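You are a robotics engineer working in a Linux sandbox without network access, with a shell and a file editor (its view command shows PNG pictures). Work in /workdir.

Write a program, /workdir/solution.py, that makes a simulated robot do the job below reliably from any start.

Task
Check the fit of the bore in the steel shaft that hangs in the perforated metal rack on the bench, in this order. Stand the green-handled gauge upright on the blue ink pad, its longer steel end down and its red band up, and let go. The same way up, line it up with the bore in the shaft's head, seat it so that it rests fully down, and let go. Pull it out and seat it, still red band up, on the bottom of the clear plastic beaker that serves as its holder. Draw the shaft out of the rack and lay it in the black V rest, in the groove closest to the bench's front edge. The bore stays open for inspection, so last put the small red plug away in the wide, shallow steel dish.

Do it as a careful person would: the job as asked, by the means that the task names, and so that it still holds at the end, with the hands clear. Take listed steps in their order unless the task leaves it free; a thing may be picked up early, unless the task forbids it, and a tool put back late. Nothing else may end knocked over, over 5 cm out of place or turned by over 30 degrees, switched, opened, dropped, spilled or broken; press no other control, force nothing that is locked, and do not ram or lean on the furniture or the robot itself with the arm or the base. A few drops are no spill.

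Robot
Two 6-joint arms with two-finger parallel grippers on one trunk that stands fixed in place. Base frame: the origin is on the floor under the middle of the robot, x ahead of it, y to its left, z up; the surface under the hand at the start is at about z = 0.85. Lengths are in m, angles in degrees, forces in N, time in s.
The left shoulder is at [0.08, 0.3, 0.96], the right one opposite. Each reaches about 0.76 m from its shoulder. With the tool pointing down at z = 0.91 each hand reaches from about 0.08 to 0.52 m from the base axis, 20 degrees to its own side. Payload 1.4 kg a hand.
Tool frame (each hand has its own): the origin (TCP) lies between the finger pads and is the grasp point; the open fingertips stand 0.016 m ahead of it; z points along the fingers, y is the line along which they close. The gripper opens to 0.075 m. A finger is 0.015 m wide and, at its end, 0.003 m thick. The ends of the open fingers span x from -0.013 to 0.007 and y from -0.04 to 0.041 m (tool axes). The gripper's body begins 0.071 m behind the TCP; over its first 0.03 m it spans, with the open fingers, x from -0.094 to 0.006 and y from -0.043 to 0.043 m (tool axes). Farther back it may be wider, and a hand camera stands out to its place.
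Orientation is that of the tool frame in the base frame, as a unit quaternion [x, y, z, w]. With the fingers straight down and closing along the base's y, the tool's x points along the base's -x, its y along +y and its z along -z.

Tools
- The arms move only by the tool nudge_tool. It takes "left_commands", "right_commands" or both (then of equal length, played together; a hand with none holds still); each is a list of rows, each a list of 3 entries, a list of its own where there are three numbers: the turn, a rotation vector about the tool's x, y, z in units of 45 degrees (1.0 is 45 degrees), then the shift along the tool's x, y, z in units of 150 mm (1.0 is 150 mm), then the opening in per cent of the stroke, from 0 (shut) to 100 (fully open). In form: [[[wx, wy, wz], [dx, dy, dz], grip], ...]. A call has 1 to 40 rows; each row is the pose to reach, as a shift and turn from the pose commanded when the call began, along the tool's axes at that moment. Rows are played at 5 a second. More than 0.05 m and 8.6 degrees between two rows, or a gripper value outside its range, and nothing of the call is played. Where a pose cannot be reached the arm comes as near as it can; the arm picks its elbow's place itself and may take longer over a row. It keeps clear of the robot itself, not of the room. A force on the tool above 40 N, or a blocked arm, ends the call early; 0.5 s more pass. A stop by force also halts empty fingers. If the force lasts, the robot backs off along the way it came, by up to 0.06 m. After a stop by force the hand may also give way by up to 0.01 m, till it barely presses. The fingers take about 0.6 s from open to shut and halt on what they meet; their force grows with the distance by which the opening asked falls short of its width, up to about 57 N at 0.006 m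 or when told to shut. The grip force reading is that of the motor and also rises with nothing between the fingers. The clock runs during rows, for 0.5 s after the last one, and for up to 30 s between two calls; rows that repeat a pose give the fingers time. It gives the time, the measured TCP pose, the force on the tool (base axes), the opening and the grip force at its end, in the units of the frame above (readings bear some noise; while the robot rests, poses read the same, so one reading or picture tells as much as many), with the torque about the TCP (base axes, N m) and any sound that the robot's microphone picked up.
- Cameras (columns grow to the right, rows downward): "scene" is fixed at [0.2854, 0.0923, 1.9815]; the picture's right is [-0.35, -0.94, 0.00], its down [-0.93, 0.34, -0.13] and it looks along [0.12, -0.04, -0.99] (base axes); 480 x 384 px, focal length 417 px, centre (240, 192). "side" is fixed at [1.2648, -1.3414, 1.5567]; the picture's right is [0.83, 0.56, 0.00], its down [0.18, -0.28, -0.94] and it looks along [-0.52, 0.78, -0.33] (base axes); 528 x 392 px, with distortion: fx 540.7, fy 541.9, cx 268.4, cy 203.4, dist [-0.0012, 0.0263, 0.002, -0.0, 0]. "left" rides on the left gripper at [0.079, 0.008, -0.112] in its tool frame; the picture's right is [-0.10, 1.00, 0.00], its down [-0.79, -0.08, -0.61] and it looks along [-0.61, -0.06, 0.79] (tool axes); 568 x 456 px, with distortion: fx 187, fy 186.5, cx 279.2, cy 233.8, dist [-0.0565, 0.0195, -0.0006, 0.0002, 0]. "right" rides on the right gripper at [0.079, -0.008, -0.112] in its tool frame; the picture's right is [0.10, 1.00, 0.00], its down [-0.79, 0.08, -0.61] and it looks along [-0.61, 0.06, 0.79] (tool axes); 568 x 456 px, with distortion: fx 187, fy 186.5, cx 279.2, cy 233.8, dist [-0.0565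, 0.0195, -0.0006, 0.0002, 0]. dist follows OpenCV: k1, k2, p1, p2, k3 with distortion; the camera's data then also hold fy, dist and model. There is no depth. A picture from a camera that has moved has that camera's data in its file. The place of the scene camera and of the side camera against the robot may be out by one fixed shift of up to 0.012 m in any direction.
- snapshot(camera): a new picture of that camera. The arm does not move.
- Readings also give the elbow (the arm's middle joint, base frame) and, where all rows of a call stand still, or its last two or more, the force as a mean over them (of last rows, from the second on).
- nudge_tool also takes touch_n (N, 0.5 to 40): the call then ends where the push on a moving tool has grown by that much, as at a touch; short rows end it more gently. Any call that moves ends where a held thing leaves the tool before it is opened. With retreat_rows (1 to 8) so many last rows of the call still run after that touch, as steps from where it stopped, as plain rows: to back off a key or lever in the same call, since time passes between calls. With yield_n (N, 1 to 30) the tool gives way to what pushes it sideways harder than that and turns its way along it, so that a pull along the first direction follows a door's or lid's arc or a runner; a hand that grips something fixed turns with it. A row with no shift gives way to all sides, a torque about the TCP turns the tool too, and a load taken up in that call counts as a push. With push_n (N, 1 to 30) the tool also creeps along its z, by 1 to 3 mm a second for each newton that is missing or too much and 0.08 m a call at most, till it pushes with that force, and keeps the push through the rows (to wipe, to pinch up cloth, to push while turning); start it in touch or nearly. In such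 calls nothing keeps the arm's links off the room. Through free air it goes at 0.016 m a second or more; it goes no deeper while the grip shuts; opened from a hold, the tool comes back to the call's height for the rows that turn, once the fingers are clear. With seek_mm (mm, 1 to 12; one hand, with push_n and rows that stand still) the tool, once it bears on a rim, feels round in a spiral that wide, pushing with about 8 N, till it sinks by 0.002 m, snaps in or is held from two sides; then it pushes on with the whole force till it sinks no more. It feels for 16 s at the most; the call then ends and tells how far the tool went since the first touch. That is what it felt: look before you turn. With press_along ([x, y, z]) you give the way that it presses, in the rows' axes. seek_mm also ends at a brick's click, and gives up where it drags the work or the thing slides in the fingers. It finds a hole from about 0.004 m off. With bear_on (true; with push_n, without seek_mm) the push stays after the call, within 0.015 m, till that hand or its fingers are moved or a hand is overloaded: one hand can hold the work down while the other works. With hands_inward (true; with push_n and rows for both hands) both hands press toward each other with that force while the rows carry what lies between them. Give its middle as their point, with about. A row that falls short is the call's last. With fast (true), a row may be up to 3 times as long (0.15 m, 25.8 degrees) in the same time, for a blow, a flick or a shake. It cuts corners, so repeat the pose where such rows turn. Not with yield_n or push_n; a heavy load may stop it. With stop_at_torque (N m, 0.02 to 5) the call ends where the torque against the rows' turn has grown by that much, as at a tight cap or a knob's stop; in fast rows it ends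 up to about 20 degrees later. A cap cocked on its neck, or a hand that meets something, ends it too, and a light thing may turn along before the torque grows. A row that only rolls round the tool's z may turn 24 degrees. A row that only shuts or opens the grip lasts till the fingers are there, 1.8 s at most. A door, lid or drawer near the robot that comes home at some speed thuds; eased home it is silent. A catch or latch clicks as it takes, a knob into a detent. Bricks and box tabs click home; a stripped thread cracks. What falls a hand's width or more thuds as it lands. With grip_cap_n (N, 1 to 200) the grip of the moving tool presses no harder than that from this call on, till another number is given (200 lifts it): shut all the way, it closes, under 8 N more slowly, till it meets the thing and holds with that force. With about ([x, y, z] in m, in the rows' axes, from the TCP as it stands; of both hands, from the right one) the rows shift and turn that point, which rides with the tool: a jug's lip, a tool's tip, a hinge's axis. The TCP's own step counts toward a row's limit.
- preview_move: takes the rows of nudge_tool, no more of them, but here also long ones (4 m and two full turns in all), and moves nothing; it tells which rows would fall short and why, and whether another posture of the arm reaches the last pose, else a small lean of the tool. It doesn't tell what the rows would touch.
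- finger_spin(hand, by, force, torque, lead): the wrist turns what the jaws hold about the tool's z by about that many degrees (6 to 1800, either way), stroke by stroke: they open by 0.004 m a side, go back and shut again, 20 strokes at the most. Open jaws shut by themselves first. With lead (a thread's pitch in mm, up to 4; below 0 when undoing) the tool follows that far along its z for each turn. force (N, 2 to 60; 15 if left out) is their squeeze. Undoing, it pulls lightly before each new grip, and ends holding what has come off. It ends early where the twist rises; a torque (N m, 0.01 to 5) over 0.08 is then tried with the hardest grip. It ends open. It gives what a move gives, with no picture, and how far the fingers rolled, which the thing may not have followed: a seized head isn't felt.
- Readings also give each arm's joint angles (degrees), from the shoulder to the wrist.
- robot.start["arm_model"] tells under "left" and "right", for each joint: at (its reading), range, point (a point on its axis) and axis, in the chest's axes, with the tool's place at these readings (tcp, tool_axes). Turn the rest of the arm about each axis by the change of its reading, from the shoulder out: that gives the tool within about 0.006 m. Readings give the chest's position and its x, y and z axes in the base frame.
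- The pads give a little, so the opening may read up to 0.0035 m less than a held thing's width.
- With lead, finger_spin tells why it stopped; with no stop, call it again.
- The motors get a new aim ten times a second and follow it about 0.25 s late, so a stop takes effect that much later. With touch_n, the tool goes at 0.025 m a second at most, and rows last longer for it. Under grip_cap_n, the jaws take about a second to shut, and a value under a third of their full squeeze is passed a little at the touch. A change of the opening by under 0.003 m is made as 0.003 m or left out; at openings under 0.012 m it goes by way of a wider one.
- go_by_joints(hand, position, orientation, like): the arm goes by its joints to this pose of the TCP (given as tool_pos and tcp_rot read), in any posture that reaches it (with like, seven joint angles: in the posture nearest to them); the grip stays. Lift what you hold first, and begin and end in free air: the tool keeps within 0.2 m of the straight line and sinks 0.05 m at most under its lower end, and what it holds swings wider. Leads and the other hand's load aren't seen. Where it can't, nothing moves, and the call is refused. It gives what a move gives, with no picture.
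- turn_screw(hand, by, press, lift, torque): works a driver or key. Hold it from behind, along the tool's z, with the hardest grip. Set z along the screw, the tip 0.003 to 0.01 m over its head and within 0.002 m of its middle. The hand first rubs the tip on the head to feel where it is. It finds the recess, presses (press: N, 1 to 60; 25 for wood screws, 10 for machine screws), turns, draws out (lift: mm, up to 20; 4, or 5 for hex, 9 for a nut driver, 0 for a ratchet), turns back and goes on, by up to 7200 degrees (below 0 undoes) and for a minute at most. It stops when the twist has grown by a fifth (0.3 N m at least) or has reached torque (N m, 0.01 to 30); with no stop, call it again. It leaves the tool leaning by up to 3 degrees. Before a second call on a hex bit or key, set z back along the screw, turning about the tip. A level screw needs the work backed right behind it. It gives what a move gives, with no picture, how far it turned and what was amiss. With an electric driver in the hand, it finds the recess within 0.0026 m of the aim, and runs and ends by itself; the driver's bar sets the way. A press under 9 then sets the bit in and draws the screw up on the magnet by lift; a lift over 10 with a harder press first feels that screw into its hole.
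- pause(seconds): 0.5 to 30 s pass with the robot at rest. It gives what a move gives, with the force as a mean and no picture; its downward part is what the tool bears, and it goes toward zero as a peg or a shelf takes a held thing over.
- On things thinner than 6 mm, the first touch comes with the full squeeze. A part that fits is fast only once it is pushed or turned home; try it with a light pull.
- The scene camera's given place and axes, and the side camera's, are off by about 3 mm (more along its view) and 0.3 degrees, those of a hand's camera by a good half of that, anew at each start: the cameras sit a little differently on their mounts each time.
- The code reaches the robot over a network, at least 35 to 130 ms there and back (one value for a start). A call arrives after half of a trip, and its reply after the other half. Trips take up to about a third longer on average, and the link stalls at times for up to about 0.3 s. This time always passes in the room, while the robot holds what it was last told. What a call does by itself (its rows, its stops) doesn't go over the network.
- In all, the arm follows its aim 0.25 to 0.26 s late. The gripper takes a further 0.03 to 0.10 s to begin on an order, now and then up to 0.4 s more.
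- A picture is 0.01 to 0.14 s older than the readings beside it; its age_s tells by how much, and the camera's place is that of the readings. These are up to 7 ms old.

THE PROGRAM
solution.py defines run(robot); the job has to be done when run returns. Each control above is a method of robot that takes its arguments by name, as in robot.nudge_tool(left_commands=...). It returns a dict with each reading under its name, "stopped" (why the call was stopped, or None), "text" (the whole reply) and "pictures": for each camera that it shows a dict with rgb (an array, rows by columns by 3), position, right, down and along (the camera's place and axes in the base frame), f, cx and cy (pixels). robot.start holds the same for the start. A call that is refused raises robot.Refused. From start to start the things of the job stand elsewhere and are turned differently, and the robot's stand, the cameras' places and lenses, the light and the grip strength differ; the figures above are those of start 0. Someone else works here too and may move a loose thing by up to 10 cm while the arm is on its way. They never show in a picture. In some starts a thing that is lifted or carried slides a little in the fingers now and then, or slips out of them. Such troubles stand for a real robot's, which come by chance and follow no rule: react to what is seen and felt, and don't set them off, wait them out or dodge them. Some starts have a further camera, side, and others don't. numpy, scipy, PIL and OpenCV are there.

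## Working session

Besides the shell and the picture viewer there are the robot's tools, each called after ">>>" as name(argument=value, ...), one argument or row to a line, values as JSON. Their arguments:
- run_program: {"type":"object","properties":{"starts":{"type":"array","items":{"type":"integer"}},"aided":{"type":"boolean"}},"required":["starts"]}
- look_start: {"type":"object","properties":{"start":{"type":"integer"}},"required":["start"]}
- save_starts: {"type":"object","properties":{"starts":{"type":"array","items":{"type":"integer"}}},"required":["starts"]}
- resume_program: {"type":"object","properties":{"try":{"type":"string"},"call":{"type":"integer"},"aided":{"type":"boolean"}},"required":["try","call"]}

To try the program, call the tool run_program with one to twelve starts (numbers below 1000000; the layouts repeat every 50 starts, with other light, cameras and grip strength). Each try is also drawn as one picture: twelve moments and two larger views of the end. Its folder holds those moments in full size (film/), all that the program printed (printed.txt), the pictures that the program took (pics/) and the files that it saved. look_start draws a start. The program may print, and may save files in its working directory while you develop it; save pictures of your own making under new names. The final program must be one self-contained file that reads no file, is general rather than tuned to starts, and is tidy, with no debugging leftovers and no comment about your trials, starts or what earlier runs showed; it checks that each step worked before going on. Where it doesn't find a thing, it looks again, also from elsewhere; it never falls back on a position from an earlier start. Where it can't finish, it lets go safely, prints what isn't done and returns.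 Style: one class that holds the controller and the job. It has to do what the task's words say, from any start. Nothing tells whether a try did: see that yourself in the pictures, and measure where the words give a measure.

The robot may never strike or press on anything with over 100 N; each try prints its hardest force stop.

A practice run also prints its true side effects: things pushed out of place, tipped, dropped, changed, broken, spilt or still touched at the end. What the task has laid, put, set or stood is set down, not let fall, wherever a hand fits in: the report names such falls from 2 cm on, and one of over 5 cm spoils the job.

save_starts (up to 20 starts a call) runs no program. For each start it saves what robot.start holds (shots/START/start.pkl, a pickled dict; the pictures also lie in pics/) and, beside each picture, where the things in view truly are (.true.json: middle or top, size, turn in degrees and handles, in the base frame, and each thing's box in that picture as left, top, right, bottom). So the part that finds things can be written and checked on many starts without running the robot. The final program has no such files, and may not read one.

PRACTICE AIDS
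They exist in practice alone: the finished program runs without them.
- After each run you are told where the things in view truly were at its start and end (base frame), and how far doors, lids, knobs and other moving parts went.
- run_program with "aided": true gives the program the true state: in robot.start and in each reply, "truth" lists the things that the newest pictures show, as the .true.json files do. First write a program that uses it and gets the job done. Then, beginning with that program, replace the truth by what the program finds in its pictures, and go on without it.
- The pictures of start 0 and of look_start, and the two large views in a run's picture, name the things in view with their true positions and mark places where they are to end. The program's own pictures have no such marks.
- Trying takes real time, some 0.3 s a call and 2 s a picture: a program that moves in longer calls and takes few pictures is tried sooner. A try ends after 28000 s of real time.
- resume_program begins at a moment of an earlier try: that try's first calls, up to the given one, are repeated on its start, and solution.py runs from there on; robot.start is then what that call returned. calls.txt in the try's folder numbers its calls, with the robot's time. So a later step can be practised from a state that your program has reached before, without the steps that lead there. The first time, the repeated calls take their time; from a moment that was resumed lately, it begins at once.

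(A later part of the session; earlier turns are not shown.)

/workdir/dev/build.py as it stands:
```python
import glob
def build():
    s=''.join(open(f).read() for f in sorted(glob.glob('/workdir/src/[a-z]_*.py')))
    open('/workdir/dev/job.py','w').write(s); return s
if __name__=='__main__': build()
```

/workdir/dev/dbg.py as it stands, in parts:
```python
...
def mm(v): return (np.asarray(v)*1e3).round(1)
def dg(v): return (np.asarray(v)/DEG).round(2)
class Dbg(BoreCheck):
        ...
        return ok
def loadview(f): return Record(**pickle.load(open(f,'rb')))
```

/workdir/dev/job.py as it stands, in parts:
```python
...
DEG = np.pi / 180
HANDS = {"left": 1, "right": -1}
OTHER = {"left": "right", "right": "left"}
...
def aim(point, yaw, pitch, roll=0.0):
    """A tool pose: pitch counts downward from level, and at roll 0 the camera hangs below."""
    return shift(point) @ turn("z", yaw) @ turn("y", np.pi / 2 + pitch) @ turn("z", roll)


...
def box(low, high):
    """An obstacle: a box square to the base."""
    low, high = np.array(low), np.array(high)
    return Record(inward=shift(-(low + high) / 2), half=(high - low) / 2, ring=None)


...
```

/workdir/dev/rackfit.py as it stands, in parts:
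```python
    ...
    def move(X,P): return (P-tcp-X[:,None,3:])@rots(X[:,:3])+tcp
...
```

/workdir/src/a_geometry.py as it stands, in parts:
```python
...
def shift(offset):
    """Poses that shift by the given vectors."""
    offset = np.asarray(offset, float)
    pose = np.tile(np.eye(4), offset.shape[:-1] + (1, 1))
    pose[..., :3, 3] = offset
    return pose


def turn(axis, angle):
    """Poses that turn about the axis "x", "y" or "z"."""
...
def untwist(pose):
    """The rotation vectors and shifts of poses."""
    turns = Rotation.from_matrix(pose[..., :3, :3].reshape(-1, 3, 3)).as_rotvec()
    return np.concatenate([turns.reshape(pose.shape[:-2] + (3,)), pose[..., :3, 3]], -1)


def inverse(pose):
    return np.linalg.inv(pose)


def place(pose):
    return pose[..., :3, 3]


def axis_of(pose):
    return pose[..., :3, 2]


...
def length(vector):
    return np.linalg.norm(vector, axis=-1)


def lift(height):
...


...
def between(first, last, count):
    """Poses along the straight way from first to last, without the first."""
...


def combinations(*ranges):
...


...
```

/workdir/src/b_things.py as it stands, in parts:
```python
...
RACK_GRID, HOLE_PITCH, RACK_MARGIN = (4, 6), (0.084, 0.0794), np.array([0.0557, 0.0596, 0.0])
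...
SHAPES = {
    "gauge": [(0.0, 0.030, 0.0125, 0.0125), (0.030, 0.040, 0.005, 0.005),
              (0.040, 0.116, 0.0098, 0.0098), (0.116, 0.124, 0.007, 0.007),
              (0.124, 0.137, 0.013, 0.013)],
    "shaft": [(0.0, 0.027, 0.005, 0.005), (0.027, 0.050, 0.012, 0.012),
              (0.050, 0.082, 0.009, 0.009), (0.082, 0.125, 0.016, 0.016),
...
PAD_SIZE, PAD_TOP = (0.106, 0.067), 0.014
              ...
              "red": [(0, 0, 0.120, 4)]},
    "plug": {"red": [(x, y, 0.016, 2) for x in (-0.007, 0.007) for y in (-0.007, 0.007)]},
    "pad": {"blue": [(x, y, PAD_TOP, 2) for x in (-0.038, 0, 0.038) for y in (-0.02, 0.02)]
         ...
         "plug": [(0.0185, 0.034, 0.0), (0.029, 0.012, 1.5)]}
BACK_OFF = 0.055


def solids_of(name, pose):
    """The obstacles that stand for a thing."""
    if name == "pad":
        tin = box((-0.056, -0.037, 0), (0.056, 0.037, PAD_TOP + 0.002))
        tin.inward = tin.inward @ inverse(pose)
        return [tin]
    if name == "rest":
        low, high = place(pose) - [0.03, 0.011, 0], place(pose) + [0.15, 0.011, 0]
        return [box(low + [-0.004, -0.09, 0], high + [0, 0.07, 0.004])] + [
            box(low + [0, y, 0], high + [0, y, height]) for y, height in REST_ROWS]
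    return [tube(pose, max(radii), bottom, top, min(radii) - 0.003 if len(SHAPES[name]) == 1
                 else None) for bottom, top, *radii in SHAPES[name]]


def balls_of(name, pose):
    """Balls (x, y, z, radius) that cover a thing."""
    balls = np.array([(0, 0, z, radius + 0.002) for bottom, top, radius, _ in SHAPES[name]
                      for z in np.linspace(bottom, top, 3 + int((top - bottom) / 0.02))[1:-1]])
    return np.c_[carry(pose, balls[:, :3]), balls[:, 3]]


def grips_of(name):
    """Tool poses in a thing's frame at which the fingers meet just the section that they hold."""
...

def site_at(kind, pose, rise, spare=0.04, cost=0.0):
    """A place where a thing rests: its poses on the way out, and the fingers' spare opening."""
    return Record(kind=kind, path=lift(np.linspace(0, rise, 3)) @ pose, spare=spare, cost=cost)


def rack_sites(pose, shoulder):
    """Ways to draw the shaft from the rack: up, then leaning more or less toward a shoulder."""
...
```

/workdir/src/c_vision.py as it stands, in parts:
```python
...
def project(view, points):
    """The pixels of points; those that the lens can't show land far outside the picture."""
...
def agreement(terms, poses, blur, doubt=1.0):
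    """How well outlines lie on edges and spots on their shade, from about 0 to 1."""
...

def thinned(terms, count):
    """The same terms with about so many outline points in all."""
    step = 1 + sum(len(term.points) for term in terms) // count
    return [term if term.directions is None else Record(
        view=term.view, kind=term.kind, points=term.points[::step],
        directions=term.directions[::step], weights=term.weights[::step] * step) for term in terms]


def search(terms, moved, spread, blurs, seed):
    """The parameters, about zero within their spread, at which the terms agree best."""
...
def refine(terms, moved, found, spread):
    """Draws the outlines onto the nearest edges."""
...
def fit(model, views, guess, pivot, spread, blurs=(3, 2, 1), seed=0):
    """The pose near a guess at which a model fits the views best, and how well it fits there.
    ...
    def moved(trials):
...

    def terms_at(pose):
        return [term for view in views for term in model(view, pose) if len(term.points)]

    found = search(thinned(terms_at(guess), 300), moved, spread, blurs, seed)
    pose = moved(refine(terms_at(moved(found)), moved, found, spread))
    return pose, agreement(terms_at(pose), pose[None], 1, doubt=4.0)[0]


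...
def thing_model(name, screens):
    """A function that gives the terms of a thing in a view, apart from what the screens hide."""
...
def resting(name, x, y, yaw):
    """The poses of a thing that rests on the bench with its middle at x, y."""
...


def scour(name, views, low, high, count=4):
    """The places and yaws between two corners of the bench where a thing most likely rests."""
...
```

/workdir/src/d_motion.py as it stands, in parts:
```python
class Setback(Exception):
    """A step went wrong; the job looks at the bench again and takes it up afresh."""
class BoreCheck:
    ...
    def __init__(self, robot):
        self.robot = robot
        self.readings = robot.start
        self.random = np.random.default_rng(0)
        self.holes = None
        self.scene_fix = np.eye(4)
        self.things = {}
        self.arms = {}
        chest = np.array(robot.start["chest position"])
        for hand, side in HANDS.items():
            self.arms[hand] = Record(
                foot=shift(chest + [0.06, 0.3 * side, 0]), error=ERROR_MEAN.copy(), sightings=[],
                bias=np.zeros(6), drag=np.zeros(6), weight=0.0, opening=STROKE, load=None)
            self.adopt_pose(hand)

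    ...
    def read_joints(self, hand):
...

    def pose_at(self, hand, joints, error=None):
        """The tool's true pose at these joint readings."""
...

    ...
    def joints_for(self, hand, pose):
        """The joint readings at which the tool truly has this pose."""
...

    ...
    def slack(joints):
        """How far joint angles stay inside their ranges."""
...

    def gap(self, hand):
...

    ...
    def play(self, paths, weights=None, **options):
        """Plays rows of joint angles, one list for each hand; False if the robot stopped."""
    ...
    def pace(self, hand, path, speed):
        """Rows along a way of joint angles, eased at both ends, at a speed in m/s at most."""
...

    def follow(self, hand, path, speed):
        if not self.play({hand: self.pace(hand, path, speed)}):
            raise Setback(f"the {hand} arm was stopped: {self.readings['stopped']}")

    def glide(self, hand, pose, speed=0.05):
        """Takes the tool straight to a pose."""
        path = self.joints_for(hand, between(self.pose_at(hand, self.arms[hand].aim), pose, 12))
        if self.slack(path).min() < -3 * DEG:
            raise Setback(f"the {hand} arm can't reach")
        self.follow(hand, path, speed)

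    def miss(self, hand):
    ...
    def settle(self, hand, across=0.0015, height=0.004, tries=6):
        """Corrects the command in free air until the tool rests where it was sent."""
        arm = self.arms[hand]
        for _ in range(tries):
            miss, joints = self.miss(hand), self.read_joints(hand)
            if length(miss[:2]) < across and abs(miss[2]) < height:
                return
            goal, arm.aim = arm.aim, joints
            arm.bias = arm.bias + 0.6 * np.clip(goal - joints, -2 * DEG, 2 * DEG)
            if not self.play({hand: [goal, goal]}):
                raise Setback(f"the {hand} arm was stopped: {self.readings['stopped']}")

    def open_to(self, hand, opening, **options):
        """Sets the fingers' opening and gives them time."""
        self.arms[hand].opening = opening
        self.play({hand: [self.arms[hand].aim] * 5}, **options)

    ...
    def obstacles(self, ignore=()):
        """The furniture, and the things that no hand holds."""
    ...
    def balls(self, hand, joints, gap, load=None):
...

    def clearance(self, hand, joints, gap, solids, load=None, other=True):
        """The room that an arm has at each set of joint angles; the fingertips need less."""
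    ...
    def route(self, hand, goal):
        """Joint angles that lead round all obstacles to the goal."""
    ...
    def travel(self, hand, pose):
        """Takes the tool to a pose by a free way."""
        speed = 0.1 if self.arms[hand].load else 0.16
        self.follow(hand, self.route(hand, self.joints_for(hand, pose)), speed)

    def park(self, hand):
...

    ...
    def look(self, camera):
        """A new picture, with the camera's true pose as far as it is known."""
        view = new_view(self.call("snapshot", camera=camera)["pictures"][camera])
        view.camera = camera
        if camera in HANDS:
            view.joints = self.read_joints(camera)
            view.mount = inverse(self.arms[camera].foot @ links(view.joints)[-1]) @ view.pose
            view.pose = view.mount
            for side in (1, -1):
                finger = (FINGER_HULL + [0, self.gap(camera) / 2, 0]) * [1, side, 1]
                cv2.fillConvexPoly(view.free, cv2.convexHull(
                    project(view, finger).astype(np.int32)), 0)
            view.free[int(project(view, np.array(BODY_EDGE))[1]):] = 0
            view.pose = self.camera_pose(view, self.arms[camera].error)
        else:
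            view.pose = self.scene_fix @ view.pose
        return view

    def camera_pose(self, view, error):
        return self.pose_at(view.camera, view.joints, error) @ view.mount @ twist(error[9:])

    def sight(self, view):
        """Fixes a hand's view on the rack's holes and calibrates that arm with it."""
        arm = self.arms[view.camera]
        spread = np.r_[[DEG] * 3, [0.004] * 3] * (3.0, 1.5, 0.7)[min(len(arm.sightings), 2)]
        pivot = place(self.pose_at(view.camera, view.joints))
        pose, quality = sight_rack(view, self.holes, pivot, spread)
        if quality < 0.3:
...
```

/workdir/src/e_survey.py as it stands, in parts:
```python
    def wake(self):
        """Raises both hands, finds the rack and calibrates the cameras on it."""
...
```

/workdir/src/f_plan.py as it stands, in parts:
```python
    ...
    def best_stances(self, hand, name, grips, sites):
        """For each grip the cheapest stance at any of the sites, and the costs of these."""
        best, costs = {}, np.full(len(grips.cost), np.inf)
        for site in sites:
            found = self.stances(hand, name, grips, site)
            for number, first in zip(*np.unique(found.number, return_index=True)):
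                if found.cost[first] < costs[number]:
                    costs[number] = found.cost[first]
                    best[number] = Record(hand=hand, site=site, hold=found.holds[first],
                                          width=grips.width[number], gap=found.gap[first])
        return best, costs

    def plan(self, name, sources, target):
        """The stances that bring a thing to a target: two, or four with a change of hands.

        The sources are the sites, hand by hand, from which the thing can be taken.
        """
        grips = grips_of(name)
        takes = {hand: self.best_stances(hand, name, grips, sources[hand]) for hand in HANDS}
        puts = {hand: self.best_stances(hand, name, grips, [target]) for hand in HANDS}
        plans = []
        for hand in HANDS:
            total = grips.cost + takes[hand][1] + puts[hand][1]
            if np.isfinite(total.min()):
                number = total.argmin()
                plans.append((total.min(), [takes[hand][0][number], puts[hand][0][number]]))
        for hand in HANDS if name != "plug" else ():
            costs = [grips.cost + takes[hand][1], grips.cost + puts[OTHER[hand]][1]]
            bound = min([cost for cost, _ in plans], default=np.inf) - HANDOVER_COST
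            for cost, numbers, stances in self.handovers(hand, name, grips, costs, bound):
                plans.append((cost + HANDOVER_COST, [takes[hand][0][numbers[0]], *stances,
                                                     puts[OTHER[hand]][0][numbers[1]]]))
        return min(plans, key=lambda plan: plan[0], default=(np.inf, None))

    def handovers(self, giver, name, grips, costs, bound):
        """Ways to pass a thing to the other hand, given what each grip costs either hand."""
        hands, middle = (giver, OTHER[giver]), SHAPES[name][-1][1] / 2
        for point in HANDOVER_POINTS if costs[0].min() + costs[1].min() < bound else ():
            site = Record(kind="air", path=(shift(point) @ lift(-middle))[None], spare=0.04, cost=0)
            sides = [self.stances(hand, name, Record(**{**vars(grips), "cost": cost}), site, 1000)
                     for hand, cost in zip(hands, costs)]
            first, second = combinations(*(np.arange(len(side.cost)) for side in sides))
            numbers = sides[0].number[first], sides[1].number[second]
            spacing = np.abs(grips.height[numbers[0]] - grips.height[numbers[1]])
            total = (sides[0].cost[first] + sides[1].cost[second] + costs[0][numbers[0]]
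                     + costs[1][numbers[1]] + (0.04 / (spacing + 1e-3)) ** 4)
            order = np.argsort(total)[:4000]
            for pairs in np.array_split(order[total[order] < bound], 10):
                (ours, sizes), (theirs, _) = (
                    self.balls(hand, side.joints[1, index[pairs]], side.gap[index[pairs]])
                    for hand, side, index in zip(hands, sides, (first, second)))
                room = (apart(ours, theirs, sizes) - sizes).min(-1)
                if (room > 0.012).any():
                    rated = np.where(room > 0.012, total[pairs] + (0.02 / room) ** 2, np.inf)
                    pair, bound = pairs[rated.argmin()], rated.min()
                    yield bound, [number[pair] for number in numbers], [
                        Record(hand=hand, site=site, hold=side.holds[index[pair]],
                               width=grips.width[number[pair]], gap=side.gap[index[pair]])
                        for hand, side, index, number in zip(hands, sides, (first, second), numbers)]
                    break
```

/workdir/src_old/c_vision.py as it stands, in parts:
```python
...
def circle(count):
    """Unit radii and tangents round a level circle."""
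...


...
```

View /workdir/v/a.png

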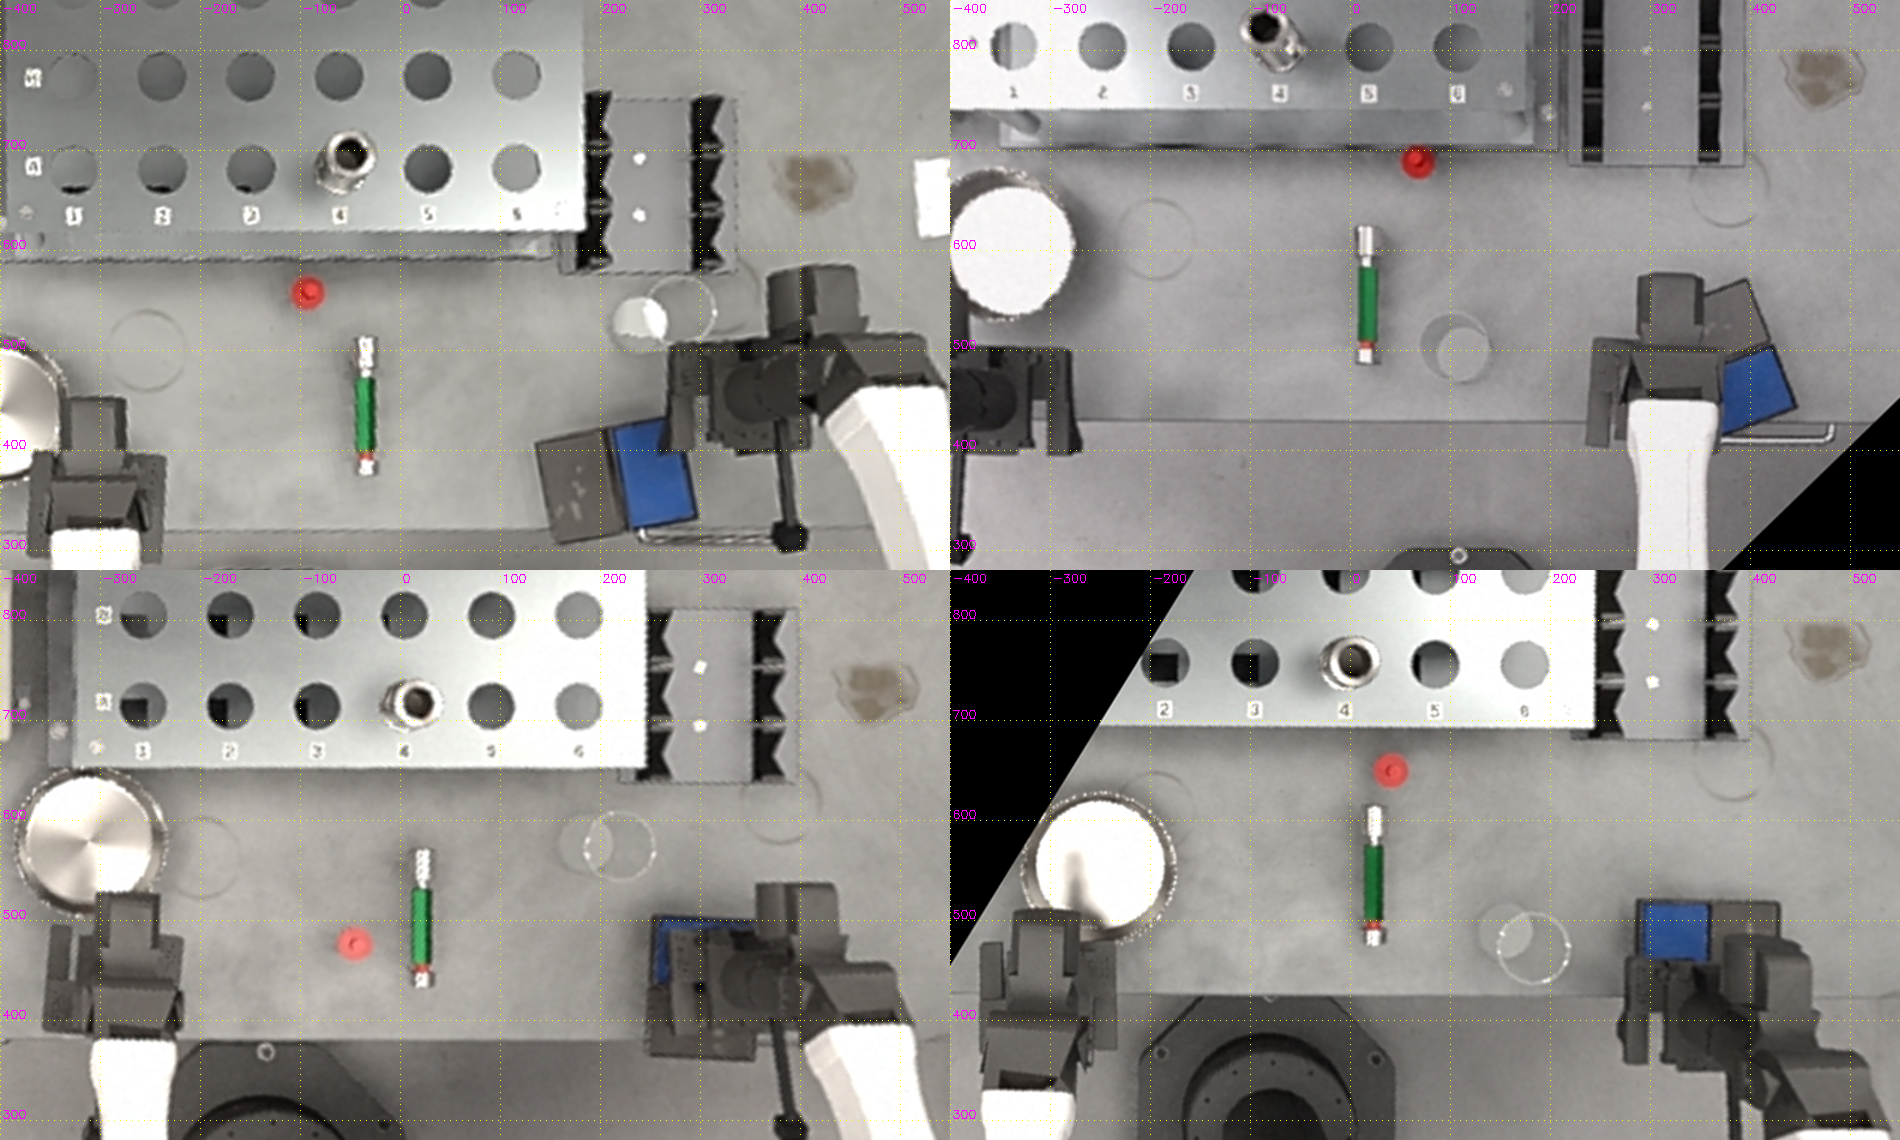

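```bash
cd /workdir; python - <<'E'
s=open('src/b_things.py').read()
s=s.replace('''BACK_OFF = 0.055
''','''BACK_OFF = 0.055
WEIGHTS = {"gauge": 2.0, "shaft": 7.5, "plug": 0.0}

# How well a thing's model has to fit for the thing to count as seen.
CERTAINTY = {"gauge": 0.3, "shaft": 0.24, "plug": 0.4, "pad": 0.35, "beaker": 0.27, "dish": 0.3,
             "rest": 0.3}
WORK_AREA = np.array([(0.3, -0.65), (0.8, 0.55)])

# Where things rest: what bears them, their pose on it, how far they rise to come clear, and
# how much wider than the thing the fingers open there.
SEATS = {"bench": Record(bearer=None, pose=np.eye(4), rise=0.04, spare=0.034),
         "pad": Record(bearer="pad", pose=lift(PAD_TOP), rise=0.03, spare=0.04),
         "bore": Record(bearer="shaft", pose=lift(0.141), rise=0.052, spare=0.04),
         "beaker": Record(bearer="beaker", pose=lift(0.004), rise=0.096, spare=0.04),
         "rest": Record(bearer="rest", rise=0.045, spare=0.016,
                        pose=shift([0, 0.094, 0.0385]) @ turn("x", np.pi / 2)),
         "dish": Record(bearer="dish", pose=lift(0.003), rise=0.055, spare=0.02)}
STEPS = [("gauge", "pad", "stand the gauge on the ink pad"),
         ("gauge", "bore", "seat the gauge in the shaft's bore"),
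         ("gauge", "beaker", "seat the gauge in the beaker"),
         ("shaft", "rest", "lay the shaft in the V rest's front groove"),
         ("plug", "dish", "put the plug in the dish")]
''')
s=s.replace('''def site_at(kind, pose, rise, spare=0.04, cost=0.0):
    """A place where a thing rests: its poses on the way out, and the fingers' spare opening."""
    return Record(kind=kind, path=lift(np.linspace(0, rise, 3)) @ pose, spare=spare, cost=cost)
''','''def site_at(kind, pose):
    """A place where a thing rests, with the thing's poses on the way out."""
    seat = SEATS[kind]
    return Record(kind=kind, path=lift(np.linspace(0, seat.rise, 3)) @ pose, spare=seat.spare, cost=0)
''')
s=s.replace('''    "plug": {"red": [(x, y''','''    "plug": {"red": [(x, y''')
open('src/b_things.py','w').write(s)

s=open('src/d_motion.py').read()
s=s.replace('''        self.things = {}
''','''        self.things = {}
        self.seats = {}
''')
s=s.replace('''        self.play({hand: [self.arms[hand].aim] * 5}, **options)''','''        self.play({hand: [self.arms[hand].aim] * 3}, **options)''').replace("def open_to(self, hand, opening, **options):","def open_to(self, hand, opening):").replace("* 3}, **options)","* 3})")
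s=s.replace('''    def follow(self, hand, path, speed):
        if not self.play({hand: self.pace(hand, path, speed)}):
            raise Setback(f"the {hand} arm was stopped: {self.readings['stopped']}")

    def glide(self, hand, pose, speed=0.05):
        """Takes the tool straight to a pose."""
        path = self.joints_for(hand, between(self.pose_at(hand, self.arms[hand].aim), pose, 12))
        if self.slack(path).min() < -3 * DEG:
            raise Setback(f"the {hand} arm can't reach")
        self.follow(hand, path, speed)
''','''    def move(self, paths, weights=None):
        if not self.play(paths, weights):
            raise Setback(f"a move ended early: {self.readings['stopped'] or 'out of reach'}")

    def glide(self, hand, poses, speed=0.05):
        """Takes the tool through one or more poses on straight lines."""
        poses = [self.pose_at(hand, self.arms[hand].aim), *np.reshape(poses, (-1, 4, 4))]
        path = self.joints_for(hand, np.vstack([between(first, last, 8)
                                                for first, last in zip(poses, poses[1:])]))
        if self.slack(path).min() < -5 * DEG:
            raise Setback(f"the {hand} arm can't reach")
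        self.move({hand: self.pace(hand, path, speed)})

    def bear(self, weights):
        """Lets hands take up or give up weight, in newtons, where they are."""
        self.move({hand: [self.arms[hand].aim] * 5 for hand in weights}, weights)
''')
s=s.replace('''            if not self.play({hand: [goal, goal]}):
                raise Setback(f"the {hand} arm was stopped: {self.readings['stopped']}")
''','''            self.move({hand: [goal, goal]})
''')
s=s.replace('''        self.follow(hand, self.route(hand, self.joints_for(hand, pose)), speed)
''','''        self.move({hand: self.pace(hand, self.route(hand, self.joints_for(hand, pose)), speed)})
''')
s=s.replace('''        else:
            view.pose = self.scene_fix @ view.pose
        return view
''','''        else:
            view.pose = self.scene_fix @ view.pose
        for hand in set(HANDS) - {camera}:
            centres, radii = self.balls(hand, self.read_joints(hand), self.gap(hand))
            depths = np.maximum((centres - place(view.pose)) @ axis_of(view.pose), 0.03)
            for pixel, size in zip(project(view, centres), radii / depths * view.focal[0]):
                cv2.circle(view.free, (int(pixel[0]), int(pixel[1])), int(1.15 * size + 2), 0, -1)
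        for hand, arm in self.arms.items():
            if arm.load:
                self.things[arm.load.name] = self.tool(hand) @ inverse(arm.load.grip)
        return view
''')
open('src/d_motion.py','w').write(s)

s=open('src/e_survey.py').read()
s+='''
    # Finding things.

    def model_of(self, name):
        """A thing's model, without what the rack and the other things hide of it."""
        low, high = self.holes.min(0) - RACK_MARGIN, self.holes.max(0) + RACK_MARGIN
        screens = [box((low[0], low[1], 0), high)]
        for other, pose in self.things.items():
            if other not in (name, "beaker", "pad", "rest"):
                screens += solids_of(other, pose)
        return thing_model(name, screens)

    def track(self, name, views, spread, pivot=None):
        """Corrects a thing's pose within a spread (turns, then shifts); False if it isn't there."""
        pose = self.things[name]
        if pivot is None:
            pivot = shift(place(pose @ lift(SHAPES[name][-1][1] / 2 if name in SHAPES else 0)))
        pose, quality = fit(self.model_of(name), views, pose, pivot,
                            np.multiply(spread, [DEG] * 3 + [0.001] * 3))
        if quality > CERTAINTY[name]:
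            self.things[name] = pose
        return quality > CERTAINTY[name]

    def locate(self, name, views):
        """Searches the pictures for a thing on the bench, or for the shaft in the rack."""
        model = self.model_of(name)
        if name == "shaft":
            guesses = shift(self.holes - [0, 0, SHAPES["shaft"][5][0]])
            merits = [agreement(terms_of(model, views, guess), guess[None], 1.5, 4.0)[0]
                      for guess in guesses]
            guesses, spread = guesses[np.argsort(merits)[-2:]], [0, 0, 0, 0.001, 0.001, 0]
        else:
            guesses = [resting(name, *spot) for spot in scour(name, views, *WORK_AREA)]
            spread = [0, 0, 10 * DEG * (name in ("gauge", "pad")), 0.004, 0.004, 0]
        pose, quality = max((fit(model, views, guess, shift(place(guess)), spread)
                             for guess in guesses), key=lambda found: found[1])
        if quality > CERTAINTY[name]:
            self.things[name], self.seats[name] = pose, "rack" if name == "shaft" else "bench"
        return quality > CERTAINTY[name]

    def watch(self, hand, point):
        """Takes an empty hand to where its camera sees a point, from the other hand's side."""
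        yaw, pitch, far = combinations(np.arange(-120, 121, 10) * DEG, np.arange(0, 71, 10) * DEG,
                                       (0.08, 0.12, 0.16, 0.22))
        poses = aim(point, yaw, pitch) @ shift(np.c_[-0.04 + 0 * far, 0 * far, -far])
        joints = self.joints_for(hand, poses)
        room = self.clearance(hand, joints, self.gap(hand), self.obstacles(), other="laden")
        sideways = np.abs(axis_of(poses) @ self.tool(OTHER[hand])[:3, 1])
        merit = np.where((self.slack(joints) > 3 * DEG) & (room > 0.035), sideways - 2 * far, -9)
        if merit.max() > -9:
            self.travel(hand, poses[merit.argmax()])
'''
open('src/e_survey.py','w').write(s)

s=open('src/c_vision.py').read()
s=s.replace('''    def terms_at(pose):
        return [term for view in views for term in model(view, pose) if len(term.points)]

    found = search(thinned(terms_at(guess), 300), moved, spread, blurs, seed)
    pose = moved(refine(terms_at(moved(found)), moved, found, spread))
    return pose, agreement(terms_at(pose), pose[None], 1, doubt=4.0)[0]
''','''    found = search(thinned(terms_of(model, views, guess), 300), moved, spread, blurs, seed)
    pose = moved(refine(terms_of(model, views, moved(found)), moved, found, spread))
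    return pose, agreement(terms_of(model, views, pose), pose[None], 1, 4.0)[0]
''').replace('''def thinned(''','''def terms_of(model, views, pose):
    return [term for view in views for term in model(view, pose) if len(term.points)]


def thinned(''')
open('src/c_vision.py','w').write(s)

s=open('src/f_plan.py').read()
a=s.index("    def plan("); b=s.index("        puts = {")
s=s[:a]+'''    def plan(self, name, target):
        """The stances that bring a thing to a target: two, or four with a change of hands."""
        grips, holder = grips_of(name), self.holder(name)
        if holder:
            load = self.arms[holder].load
            held = Record(poses=load.grip, width=load.width, cost=0.0, height=load.grip[2, 3],
                          lean=load.lean)
            grips = Record(**{key: np.insert(values, 0, vars(held)[key], 0)
                              for key, values in vars(grips).items()})
            takes = {hand: ({0: None}, np.where((np.arange(len(grips.cost)) == 0)
                                                & (hand == holder), 0, np.inf)) for hand in HANDS}
        else:
            takes = {hand: self.best_stances(hand, name, grips, self.sources(hand, name))
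                     for hand in HANDS}
'''+s[b:]
s=s.replace('''    def plan(self, name, target):''','''    def holder(self, name):
        return next((hand for hand, arm in self.arms.items()
                     if arm.load and arm.load.name == name), None)

    def sources(self, hand, name):
        """The sites that stand for the place where a thing rests now."""
        if self.seats[name] == "rack":
            return rack_sites(self.things[name], place(self.arms[hand].foot))
        return [site_at(self.seats[name], self.things[name])]

    def plan(self, name, target):''')
s=s.replace("width=grips.width[number], gap=found.gap[first])","width=grips.width[number], lean=grips.lean[number],\n                                          gap=found.gap[first])")
s=s.replace("width=grips.width[number[pair]], gap=side.gap[index[pair]])","width=grips.width[number[pair]], lean=grips.lean[number[pair]],\n                               gap=side.gap[index[pair]])")
s=s.replace("        return min(plans, key=lambda plan: plan[0], default=(np.inf, None))","        return min(plans, key=lambda plan: plan[0], default=(np.inf, None))[1]")
open('src/f_plan.py','w').write(s)
E
cat > src/g_job.py <<'E'

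    # Handling things.

    def target(self, kind):
        return site_at(kind, self.things[SEATS[kind].bearer] @ SEATS[kind].pose)

    def spun(self, stance):
        """The present grip, spun about the thing's axis to face as the stance does."""
        grip = self.arms[stance.hand].load.grip
        spin = np.arctan2(*stance.hold[1::-1, 1]) - np.arctan2(*grip[1::-1, 1])
        return turn("z", spin) @ grip

    def measure_load(self, hand, views):
        """Finds how the thing really sits in the fingers."""
        load = self.arms[hand].load
        if not self.track(load.name, views, (0.7, 5, 0.7, 5, 1.5, 4), self.tool(hand)):
            raise Setback(f"the {load.name} isn't seen in the {hand} hand")
        load.grip = inverse(self.things[load.name]) @ self.tool(hand)

    def back_off(self, hand):
        self.glide(hand, self.pose_at(hand, self.arms[hand].aim) @ lift(-BACK_OFF), 0.06)

    def grasp(self, name, stance):
        """Goes to a thing, looks at it again from there, and shuts the fingers on it."""
        hand, arm, kind = stance.hand, self.arms[stance.hand], stance.site.kind
        before, arm.opening = self.things[name], stance.gap
        hold = inverse(before) @ stance.site.path[0] @ stance.hold if kind != "air" else stance.hold
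        if kind == "air":
            spin = np.arctan2(*(inverse(before) @ stance.site.path[0])[1::-1, 0])
            hold = turn("z", spin) @ stance.hold
        self.travel(hand, before @ hold @ lift(-BACK_OFF))
        self.settle(hand)
        lying = abs(before[2, 2]) < 0.5
        spread = {"air": (2, 2, 0, 4, 4, 3), "beaker": (3, 3, 0, 5, 5, 1)}.get(
            kind, (0, 0, 4 * lying, 5, 5, 1))
        if not self.track(name, [self.look(hand)], spread):
            raise Setback(f"the {name} isn't where it was")
        self.glide(hand, [self.things[name] @ hold @ lift(-0.02), self.things[name] @ hold], 0.04)
        self.settle(hand, 0.002, 0.003, 2)
        self.open_to(hand, 0.0)
        if abs(self.gap(hand) - stance.width) > 0.006:
            self.open_to(hand, stance.gap)
            self.back_off(hand)
            raise Setback(f"the fingers missed the {name}")
        tool = self.tool(hand)
        pose = inverse(tool) @ self.things[name]
        if kind in ("bench", "pad", "beaker"):
            pose[1, 3] = 0
        arm.load = Record(name=name, grip=inverse(pose), width=stance.width, lean=stance.lean)

    def take(self, name, stance):
        """Takes a thing from where it rests and lifts it clear."""
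        hand = stance.hand
        self.park(OTHER[hand])
        self.grasp(name, stance)
        self.bear({hand: WEIGHTS[name]})
        way_out = stance.site.path[1:] @ inverse(stance.site.path[0])
        self.glide(hand, way_out @ self.pose_at(hand, self.arms[hand].aim), 0.04)
        self.seats[name] = None
        self.measure_load(hand, [self.look(hand)])

    def hand_over(self, name, giving, taking):
        """Passes a thing from one hand to the other."""
        giver, taker = giving.hand, taking.hand
        self.travel(giver, giving.site.path[0] @ self.spun(giving))
        self.settle(giver)
        self.measure_load(giver, [self.look(giver), self.look("scene")])
        self.grasp(name, taking)
        self.bear({giver: 0.0, taker: WEIGHTS[name]})
        self.arms[giver].load = None
        self.open_to(giver, giving.gap)
        self.back_off(giver)
        self.park(giver)
        self.measure_load(taker, [self.look(taker)])

    def put(self, name, stance):
        """Lines a held thing up over its seat, sets it down and lets go."""
        hand, arm, kind = stance.hand, self.arms[stance.hand], stance.site.kind
        above = lift(np.array([0.03, 0.015, 0.0])) @ stance.site.path[-1] @ self.spun(stance)
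        self.travel(hand, above[np.argmax(self.slack(self.joints_for(hand, above)) > 0)])
        cameras = [hand, "scene"]
        if kind == "bore":
            self.watch(OTHER[hand], place(stance.site.path[-1]) + [0, 0, 0.02])
            cameras.append(OTHER[hand])
        for attempt in range(4):
            self.settle(hand, 0.001 if kind == "bore" else 0.003)
            views = [self.look(camera) for camera in cameras]
            if kind == "bore":
                self.sight(views[-1])
            self.measure_load(hand, views)
            bearer = SEATS[kind].bearer
            spread = (0, 0, 0, 0.7, 0.7, 0) if kind == "bore" else (0, 0, 2 * (kind == "pad"), 4, 4, 0)
            if not self.track(bearer, views, spread) and kind in ("pad", "beaker", "dish"):
                raise Setback(f"the {bearer} isn't where it was")
            path = self.target(kind).path
            off = inverse(path[-1]) @ self.things[name]
            tilt = np.arccos(min(off[2, 2], 1))
            if attempt and length(off[:2, 3]) < (0.0015 if kind == "bore" else 0.005) and tilt < 1.5 * DEG:
                break
            self.glide(hand, path[-1] @ self.spun(stance))
        self.glide(hand, path[0] @ self.spun(stance), 0.03)
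        self.bear({hand: -2.0})
        self.look(hand)
        self.bear({hand: 0.0})
        self.things[name], self.seats[name], arm.load = path[0], kind, None
        self.open_to(hand, stance.gap)
        self.back_off(hand)
        views = [self.look(camera) for camera in cameras]
        self.track(name, views, (3, 3, 0, 4, 4, 4))

    def bring(self, name, kind):
        """Brings a thing to a seat."""
        if not self.holder(name):
            self.take(name, self.plan(name, self.target(kind))[0])
        stances = self.plan(name, self.target(kind))
        if len(stances) == 4:
            self.hand_over(name, *stances[1:3])
            stances = self.plan(name, self.target(kind))
        self.put(name, stances[-1])

    def work(self):
        views = self.wake()
        for name in CERTAINTY:
            self.locate(name, views)
        for name, kind, words in STEPS:
            self.bring(name, kind)
        for hand in HANDS:
            self.park(hand)
E
python dev/build.py
python - <<'E'
s=open('/workdir/dev/dbg.py').read()
s=s.replace('''def loadview(f)''','''    def rel(s,name):
        t=s.T.get(TN[name]); 
        if t is None or 'bore0' not in vars(s): return ''
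        p=s.things[name]; c=place(p@lift(MID.get(name,0))); e=c-t['c']-s.bore0
        if name in('pad','beaker','dish','rest'): e[2]=0
        return 'err %s tilt %.1f true %s'%(mm(e),np.arccos(np.clip(p[2,2],-1,1))/DEG,t.get('tilt'))
    def track(s,name,views,spread,pivot=None):
        p0=s.things[name]; ok=super().track(name,views,spread,pivot); d=untwist(inverse(p0)@s.things[name]); p=s.things[name]
        print(' track',name,[v.n for v in views],ok,'q %.2f'%LAST[1],'moved',mm(place(p)-place(p0)),dg(d[:2]),s.rel(name))
        pickle.dump((name,[v.n for v in views],p0,LAST[0],dict(s.things)),open('t%03d_%s.pkl'%(views[-1].n,name),'wb')); return ok
    def locate(s,name,views):
        if 'bore0' not in vars(s) and 'bore' in s.T: s.bore0=np.r_[(s.holes[2]-s.T['bore']['c'])[:2],0]
        ok=super().locate(name,views); print(' locate',name,ok,mm(place(s.things[name])) if ok else '',s.rel(name) if ok else ''); return ok
    def plan(s,name,target):
        t=time.time(); P=super().plan(name,target); print('PLAN',name,target.kind,' | '.join(desc(s,x) for x in P if x) if P else None,'%.1fs'%(time.time()-t)); return P
for m in ['grasp','take','hand_over','put','watch','park','bear','back_off','settle','travel','recover']:
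    def wrap(m):
        def f(s,*a,**k):
            print('  >',m,*[x for x in a if isinstance(x,(str,dict))]); return getattr(BoreCheck,m)(s,*a,**k)
        return f
    setattr(Dbg,m,wrap(m))
TN={'gauge':'green plug gauge','plug':'red bore plug','pad':'ink pad_top','beaker':'plastic beaker','dish':'steel parts dish','rest':'black V rest front groove_top','shaft':'steel shaft'}
MID={'gauge':0.0685,'shaft':0.09,'plug':0.017}
LAST=[None,0]; _fit=job.fit
def _lfit(*a,**k):
    r=_fit(*a,**k); LAST[:]=r; return r
job.fit=_lfit
def desc(J,st):
    p=st.site.path[0]@st.hold; q=J.joints_for(st.hand,p); pitch=np.arcsin(-p[2,2])
    return '%s:%s g%3.0f l%4.0f p%3.0f q5%4.0f q6%4.0f'%(st.hand[0],st.site.kind,1e3*st.hold[2,3],st.lean/DEG,pitch/DEG,q[4]/DEG,q[5]/DEG)
def loadview(f)''')
open('/workdir/dev/dbg.py','w').write(s)
E
cat > solution.py <<'E'
import sys,os; sys.path.insert(0,'/workdir/dev')
from dbg import *
import traceback
def run(robot):
    J=Dbg(robot); print({k:v for k,v in os.environ.items() if 'THREAD' in k})
    try: J.work()
    except Exception: print(traceback.format_exc())
E
```

```text
(no output)
```

>>> run_program(
  starts=[3,21],
  aided=true,
)

```text
start 3: the program ran to its end; ended at 166 s after 76 calls; force stops 0; side effects: plug gauge is still touched; picture: runs/012_start3/film.png
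truly, at the start (base frame, m): green plug gauge middle [0.447, -0.07, 0.863], turned -90.0 degrees; ink pad top [0.377, -0.42, 0.864], turned -74.0 degrees; shaft bore at A4 top [0.65, -0.018, 0.999], turned -90.0 degrees; beaker top [0.352, -0.235, 0.854], turned 178.0 degrees; steel shaft middle [0.65, -0.018, 0.948], turned -16.0 degrees; black V rest front groove top [0.61, -0.35, 0.868], turned -90.0 degrees; red bore plug middle [0.432, 0.012, 0.867], turned 112.0 degrees; steel parts dish middle [0.399, 0.203, 0.871], turned 21.0 degrees; plastic beaker middle [0.352, -0.235, 0.893], turned 178.0 degrees; ink pad middle [0.412, -0.41, 0.858], turned -74.0 degrees; left bench drawer middle [0.483, 0.42, 0.74], slid to 0.0 (shut 0.0, open 0.34); right bench drawer middle [0.483, -0.479, 0.74], slid to 0.0 (shut 0.0, open 0.34); leak tester start button middle [0.61, 0.478, 0.886], slid to -0.0 (shut 0.0, open 0.004); leak tester power switch middle [0.607, 0.527, 0.879], turned to 0.0 degrees (shut 0.0, open 90.0)
truly, at the end (base frame, m): green plug gauge middle [0.651, -0.017, 1.12], turned -158.0 degrees; ink pad top [0.377, -0.42, 0.864], turned -74.0 degrees; shaft bore at A4 top [0.65, -0.018, 0.999], turned -90.0 degrees; beaker top [0.352, -0.235, 0.854], turned 178.0 degrees; steel shaft middle [0.65, -0.018, 0.948], turned -16.0 degrees; black V rest front groove top [0.61, -0.35, 0.868], turned -90.0 degrees; red bore plug middle [0.432, 0.012, 0.867], turned 112.0 degrees; steel parts dish middle [0.399, 0.203, 0.871], turned 21.0 degrees; clamp wedge bolt middle [0.82, 0.34, 1.138], slid to 0.0 (shut 0.0, open 0.072); plastic beaker middle [0.352, -0.235, 0.893], turned 178.0 degrees; wire brush middle [1.01, 0.05, 0.87], turned -87.0 degrees
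truly, parts that move: left bench drawer slides from 0 (shut) to 340 (open) mm: 0 at the start, 0 to 0 on the way, 0 at the end; right bench drawer slides from 0 (shut) to 340 (open) mm: 0 at the start, 0 to 0 on the way, 0 at the end; leak tester start button slides from 0 (shut) to 4 (open) mm: -0 at the start, -0 to -0 on the way, -0 at the end; leak tester power switch turns from 0 (shut) to 90 (open) degrees: 0 at the start, 0 to 0 on the way, 0 at the end; laser marker door turns from 0 (shut) to 115 (open) degrees: 0 at the start, 0 to 0 on the way, 0 at the end; clamp wedge bolt slides from 0 (shut) to 72 (open) mm: 0 at the start, 0 to 0 on the way, 0 at the end; red sealing clamp turns from 0 (shut) to 100 (open) degrees: 100 at the start, 100 to 100 on the way, 100 at the end

start 21: the program ran to its end; ended at 184 s after 87 calls; force stops 0; side effects: none; picture: runs/012_start21/film.png
truly, at the start (base frame, m): green plug gauge middle [0.397, -0.02, 0.863], turned -90.0 degrees; ink pad top [0.396, -0.201, 0.864], turned 94.0 degrees; shaft bore at A4 top [0.6, 0.032, 0.999], turned -90.0 degrees; beaker top [0.511, -0.166, 0.854], turned -31.0 degrees; steel shaft middle [0.6, 0.032, 0.948], turned -16.0 degrees; black V rest front groove top [0.56, -0.3, 0.868], turned -90.0 degrees; red bore plug middle [0.412, 0.03, 0.867], turned -166.0 degrees; steel parts dish middle [0.439, 0.178, 0.871], turned 177.0 degrees; ink pad middle [0.36, -0.203, 0.858], turned 94.0 degrees; plastic beaker middle [0.511, -0.166, 0.893], turned -31.0 degrees; right bench drawer middle [0.433, -0.429, 0.74], slid to 0.0 (shut 0.0, open 0.34); leak tester start button middle [0.56, 0.528, 0.886], slid to -0.0 (shut 0.0, open 0.004); leak tester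 power switch middle [0.557, 0.577, 0.879], turned to 0.0 degrees (shut 0.0, open 90.0); route card middle [0.61, -0.65, 0.85], turned -86.0 degrees
truly, at the end (base frame, m): green plug gauge middle [0.477, -0.117, 0.864], turned -67.0 degrees; ink pad top [0.396, -0.211, 0.864], turned 89.0 degrees; shaft bore at A4 top [0.6, 0.032, 0.999], turned -90.0 degrees; steel shaft middle [0.6, 0.032, 0.948], turned -16.0 degrees; black V rest front groove top [0.56, -0.3, 0.868], turned -90.0 degrees; red bore plug middle [0.412, 0.03, 0.867], turned -166.0 degrees; steel parts dish middle [0.439, 0.178, 0.871], turned 177.0 degrees; plastic beaker middle [0.511, -0.166, 0.893], turned -31.0 degrees; ink pad middle [0.36, -0.21, 0.858], turned 89.0 degrees; laser marker door middle [0.64, 0.759, 1.061], turned to 0.0 degrees (shut 0.0, open 115.0); clamp wedge bolt middle [0.77, 0.39, 1.138], slid to 0.0 (shut 0.0, open 0.072)
truly, parts that move: right bench drawer slides from 0 (shut) to 340 (open) mm: 0 at the start, 0 to 0 on the way, 0 at the end; leak tester start button slides from 0 (shut) to 4 (open) mm: -0 at the start, -0 to -0 on the way, -0 at the end; leak tester power switch turns from 0 (shut) to 90 (open) degrees: 0 at the start, 0 to 0 on the way, 0 at the end; clamp wedge bolt slides from 0 (shut) to 72 (open) mm: 0 at the start, 0 to 0 on the way, 0 at the end; laser marker door turns from 0 (shut) to 115 (open) degrees: 0 at the start, 0 to 0 on the way, 0 at the end; red sealing clamp turns from 0 (shut) to 100 (open) degrees: 100 at the start, 100 to 100 on the way, 100 at the end
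```

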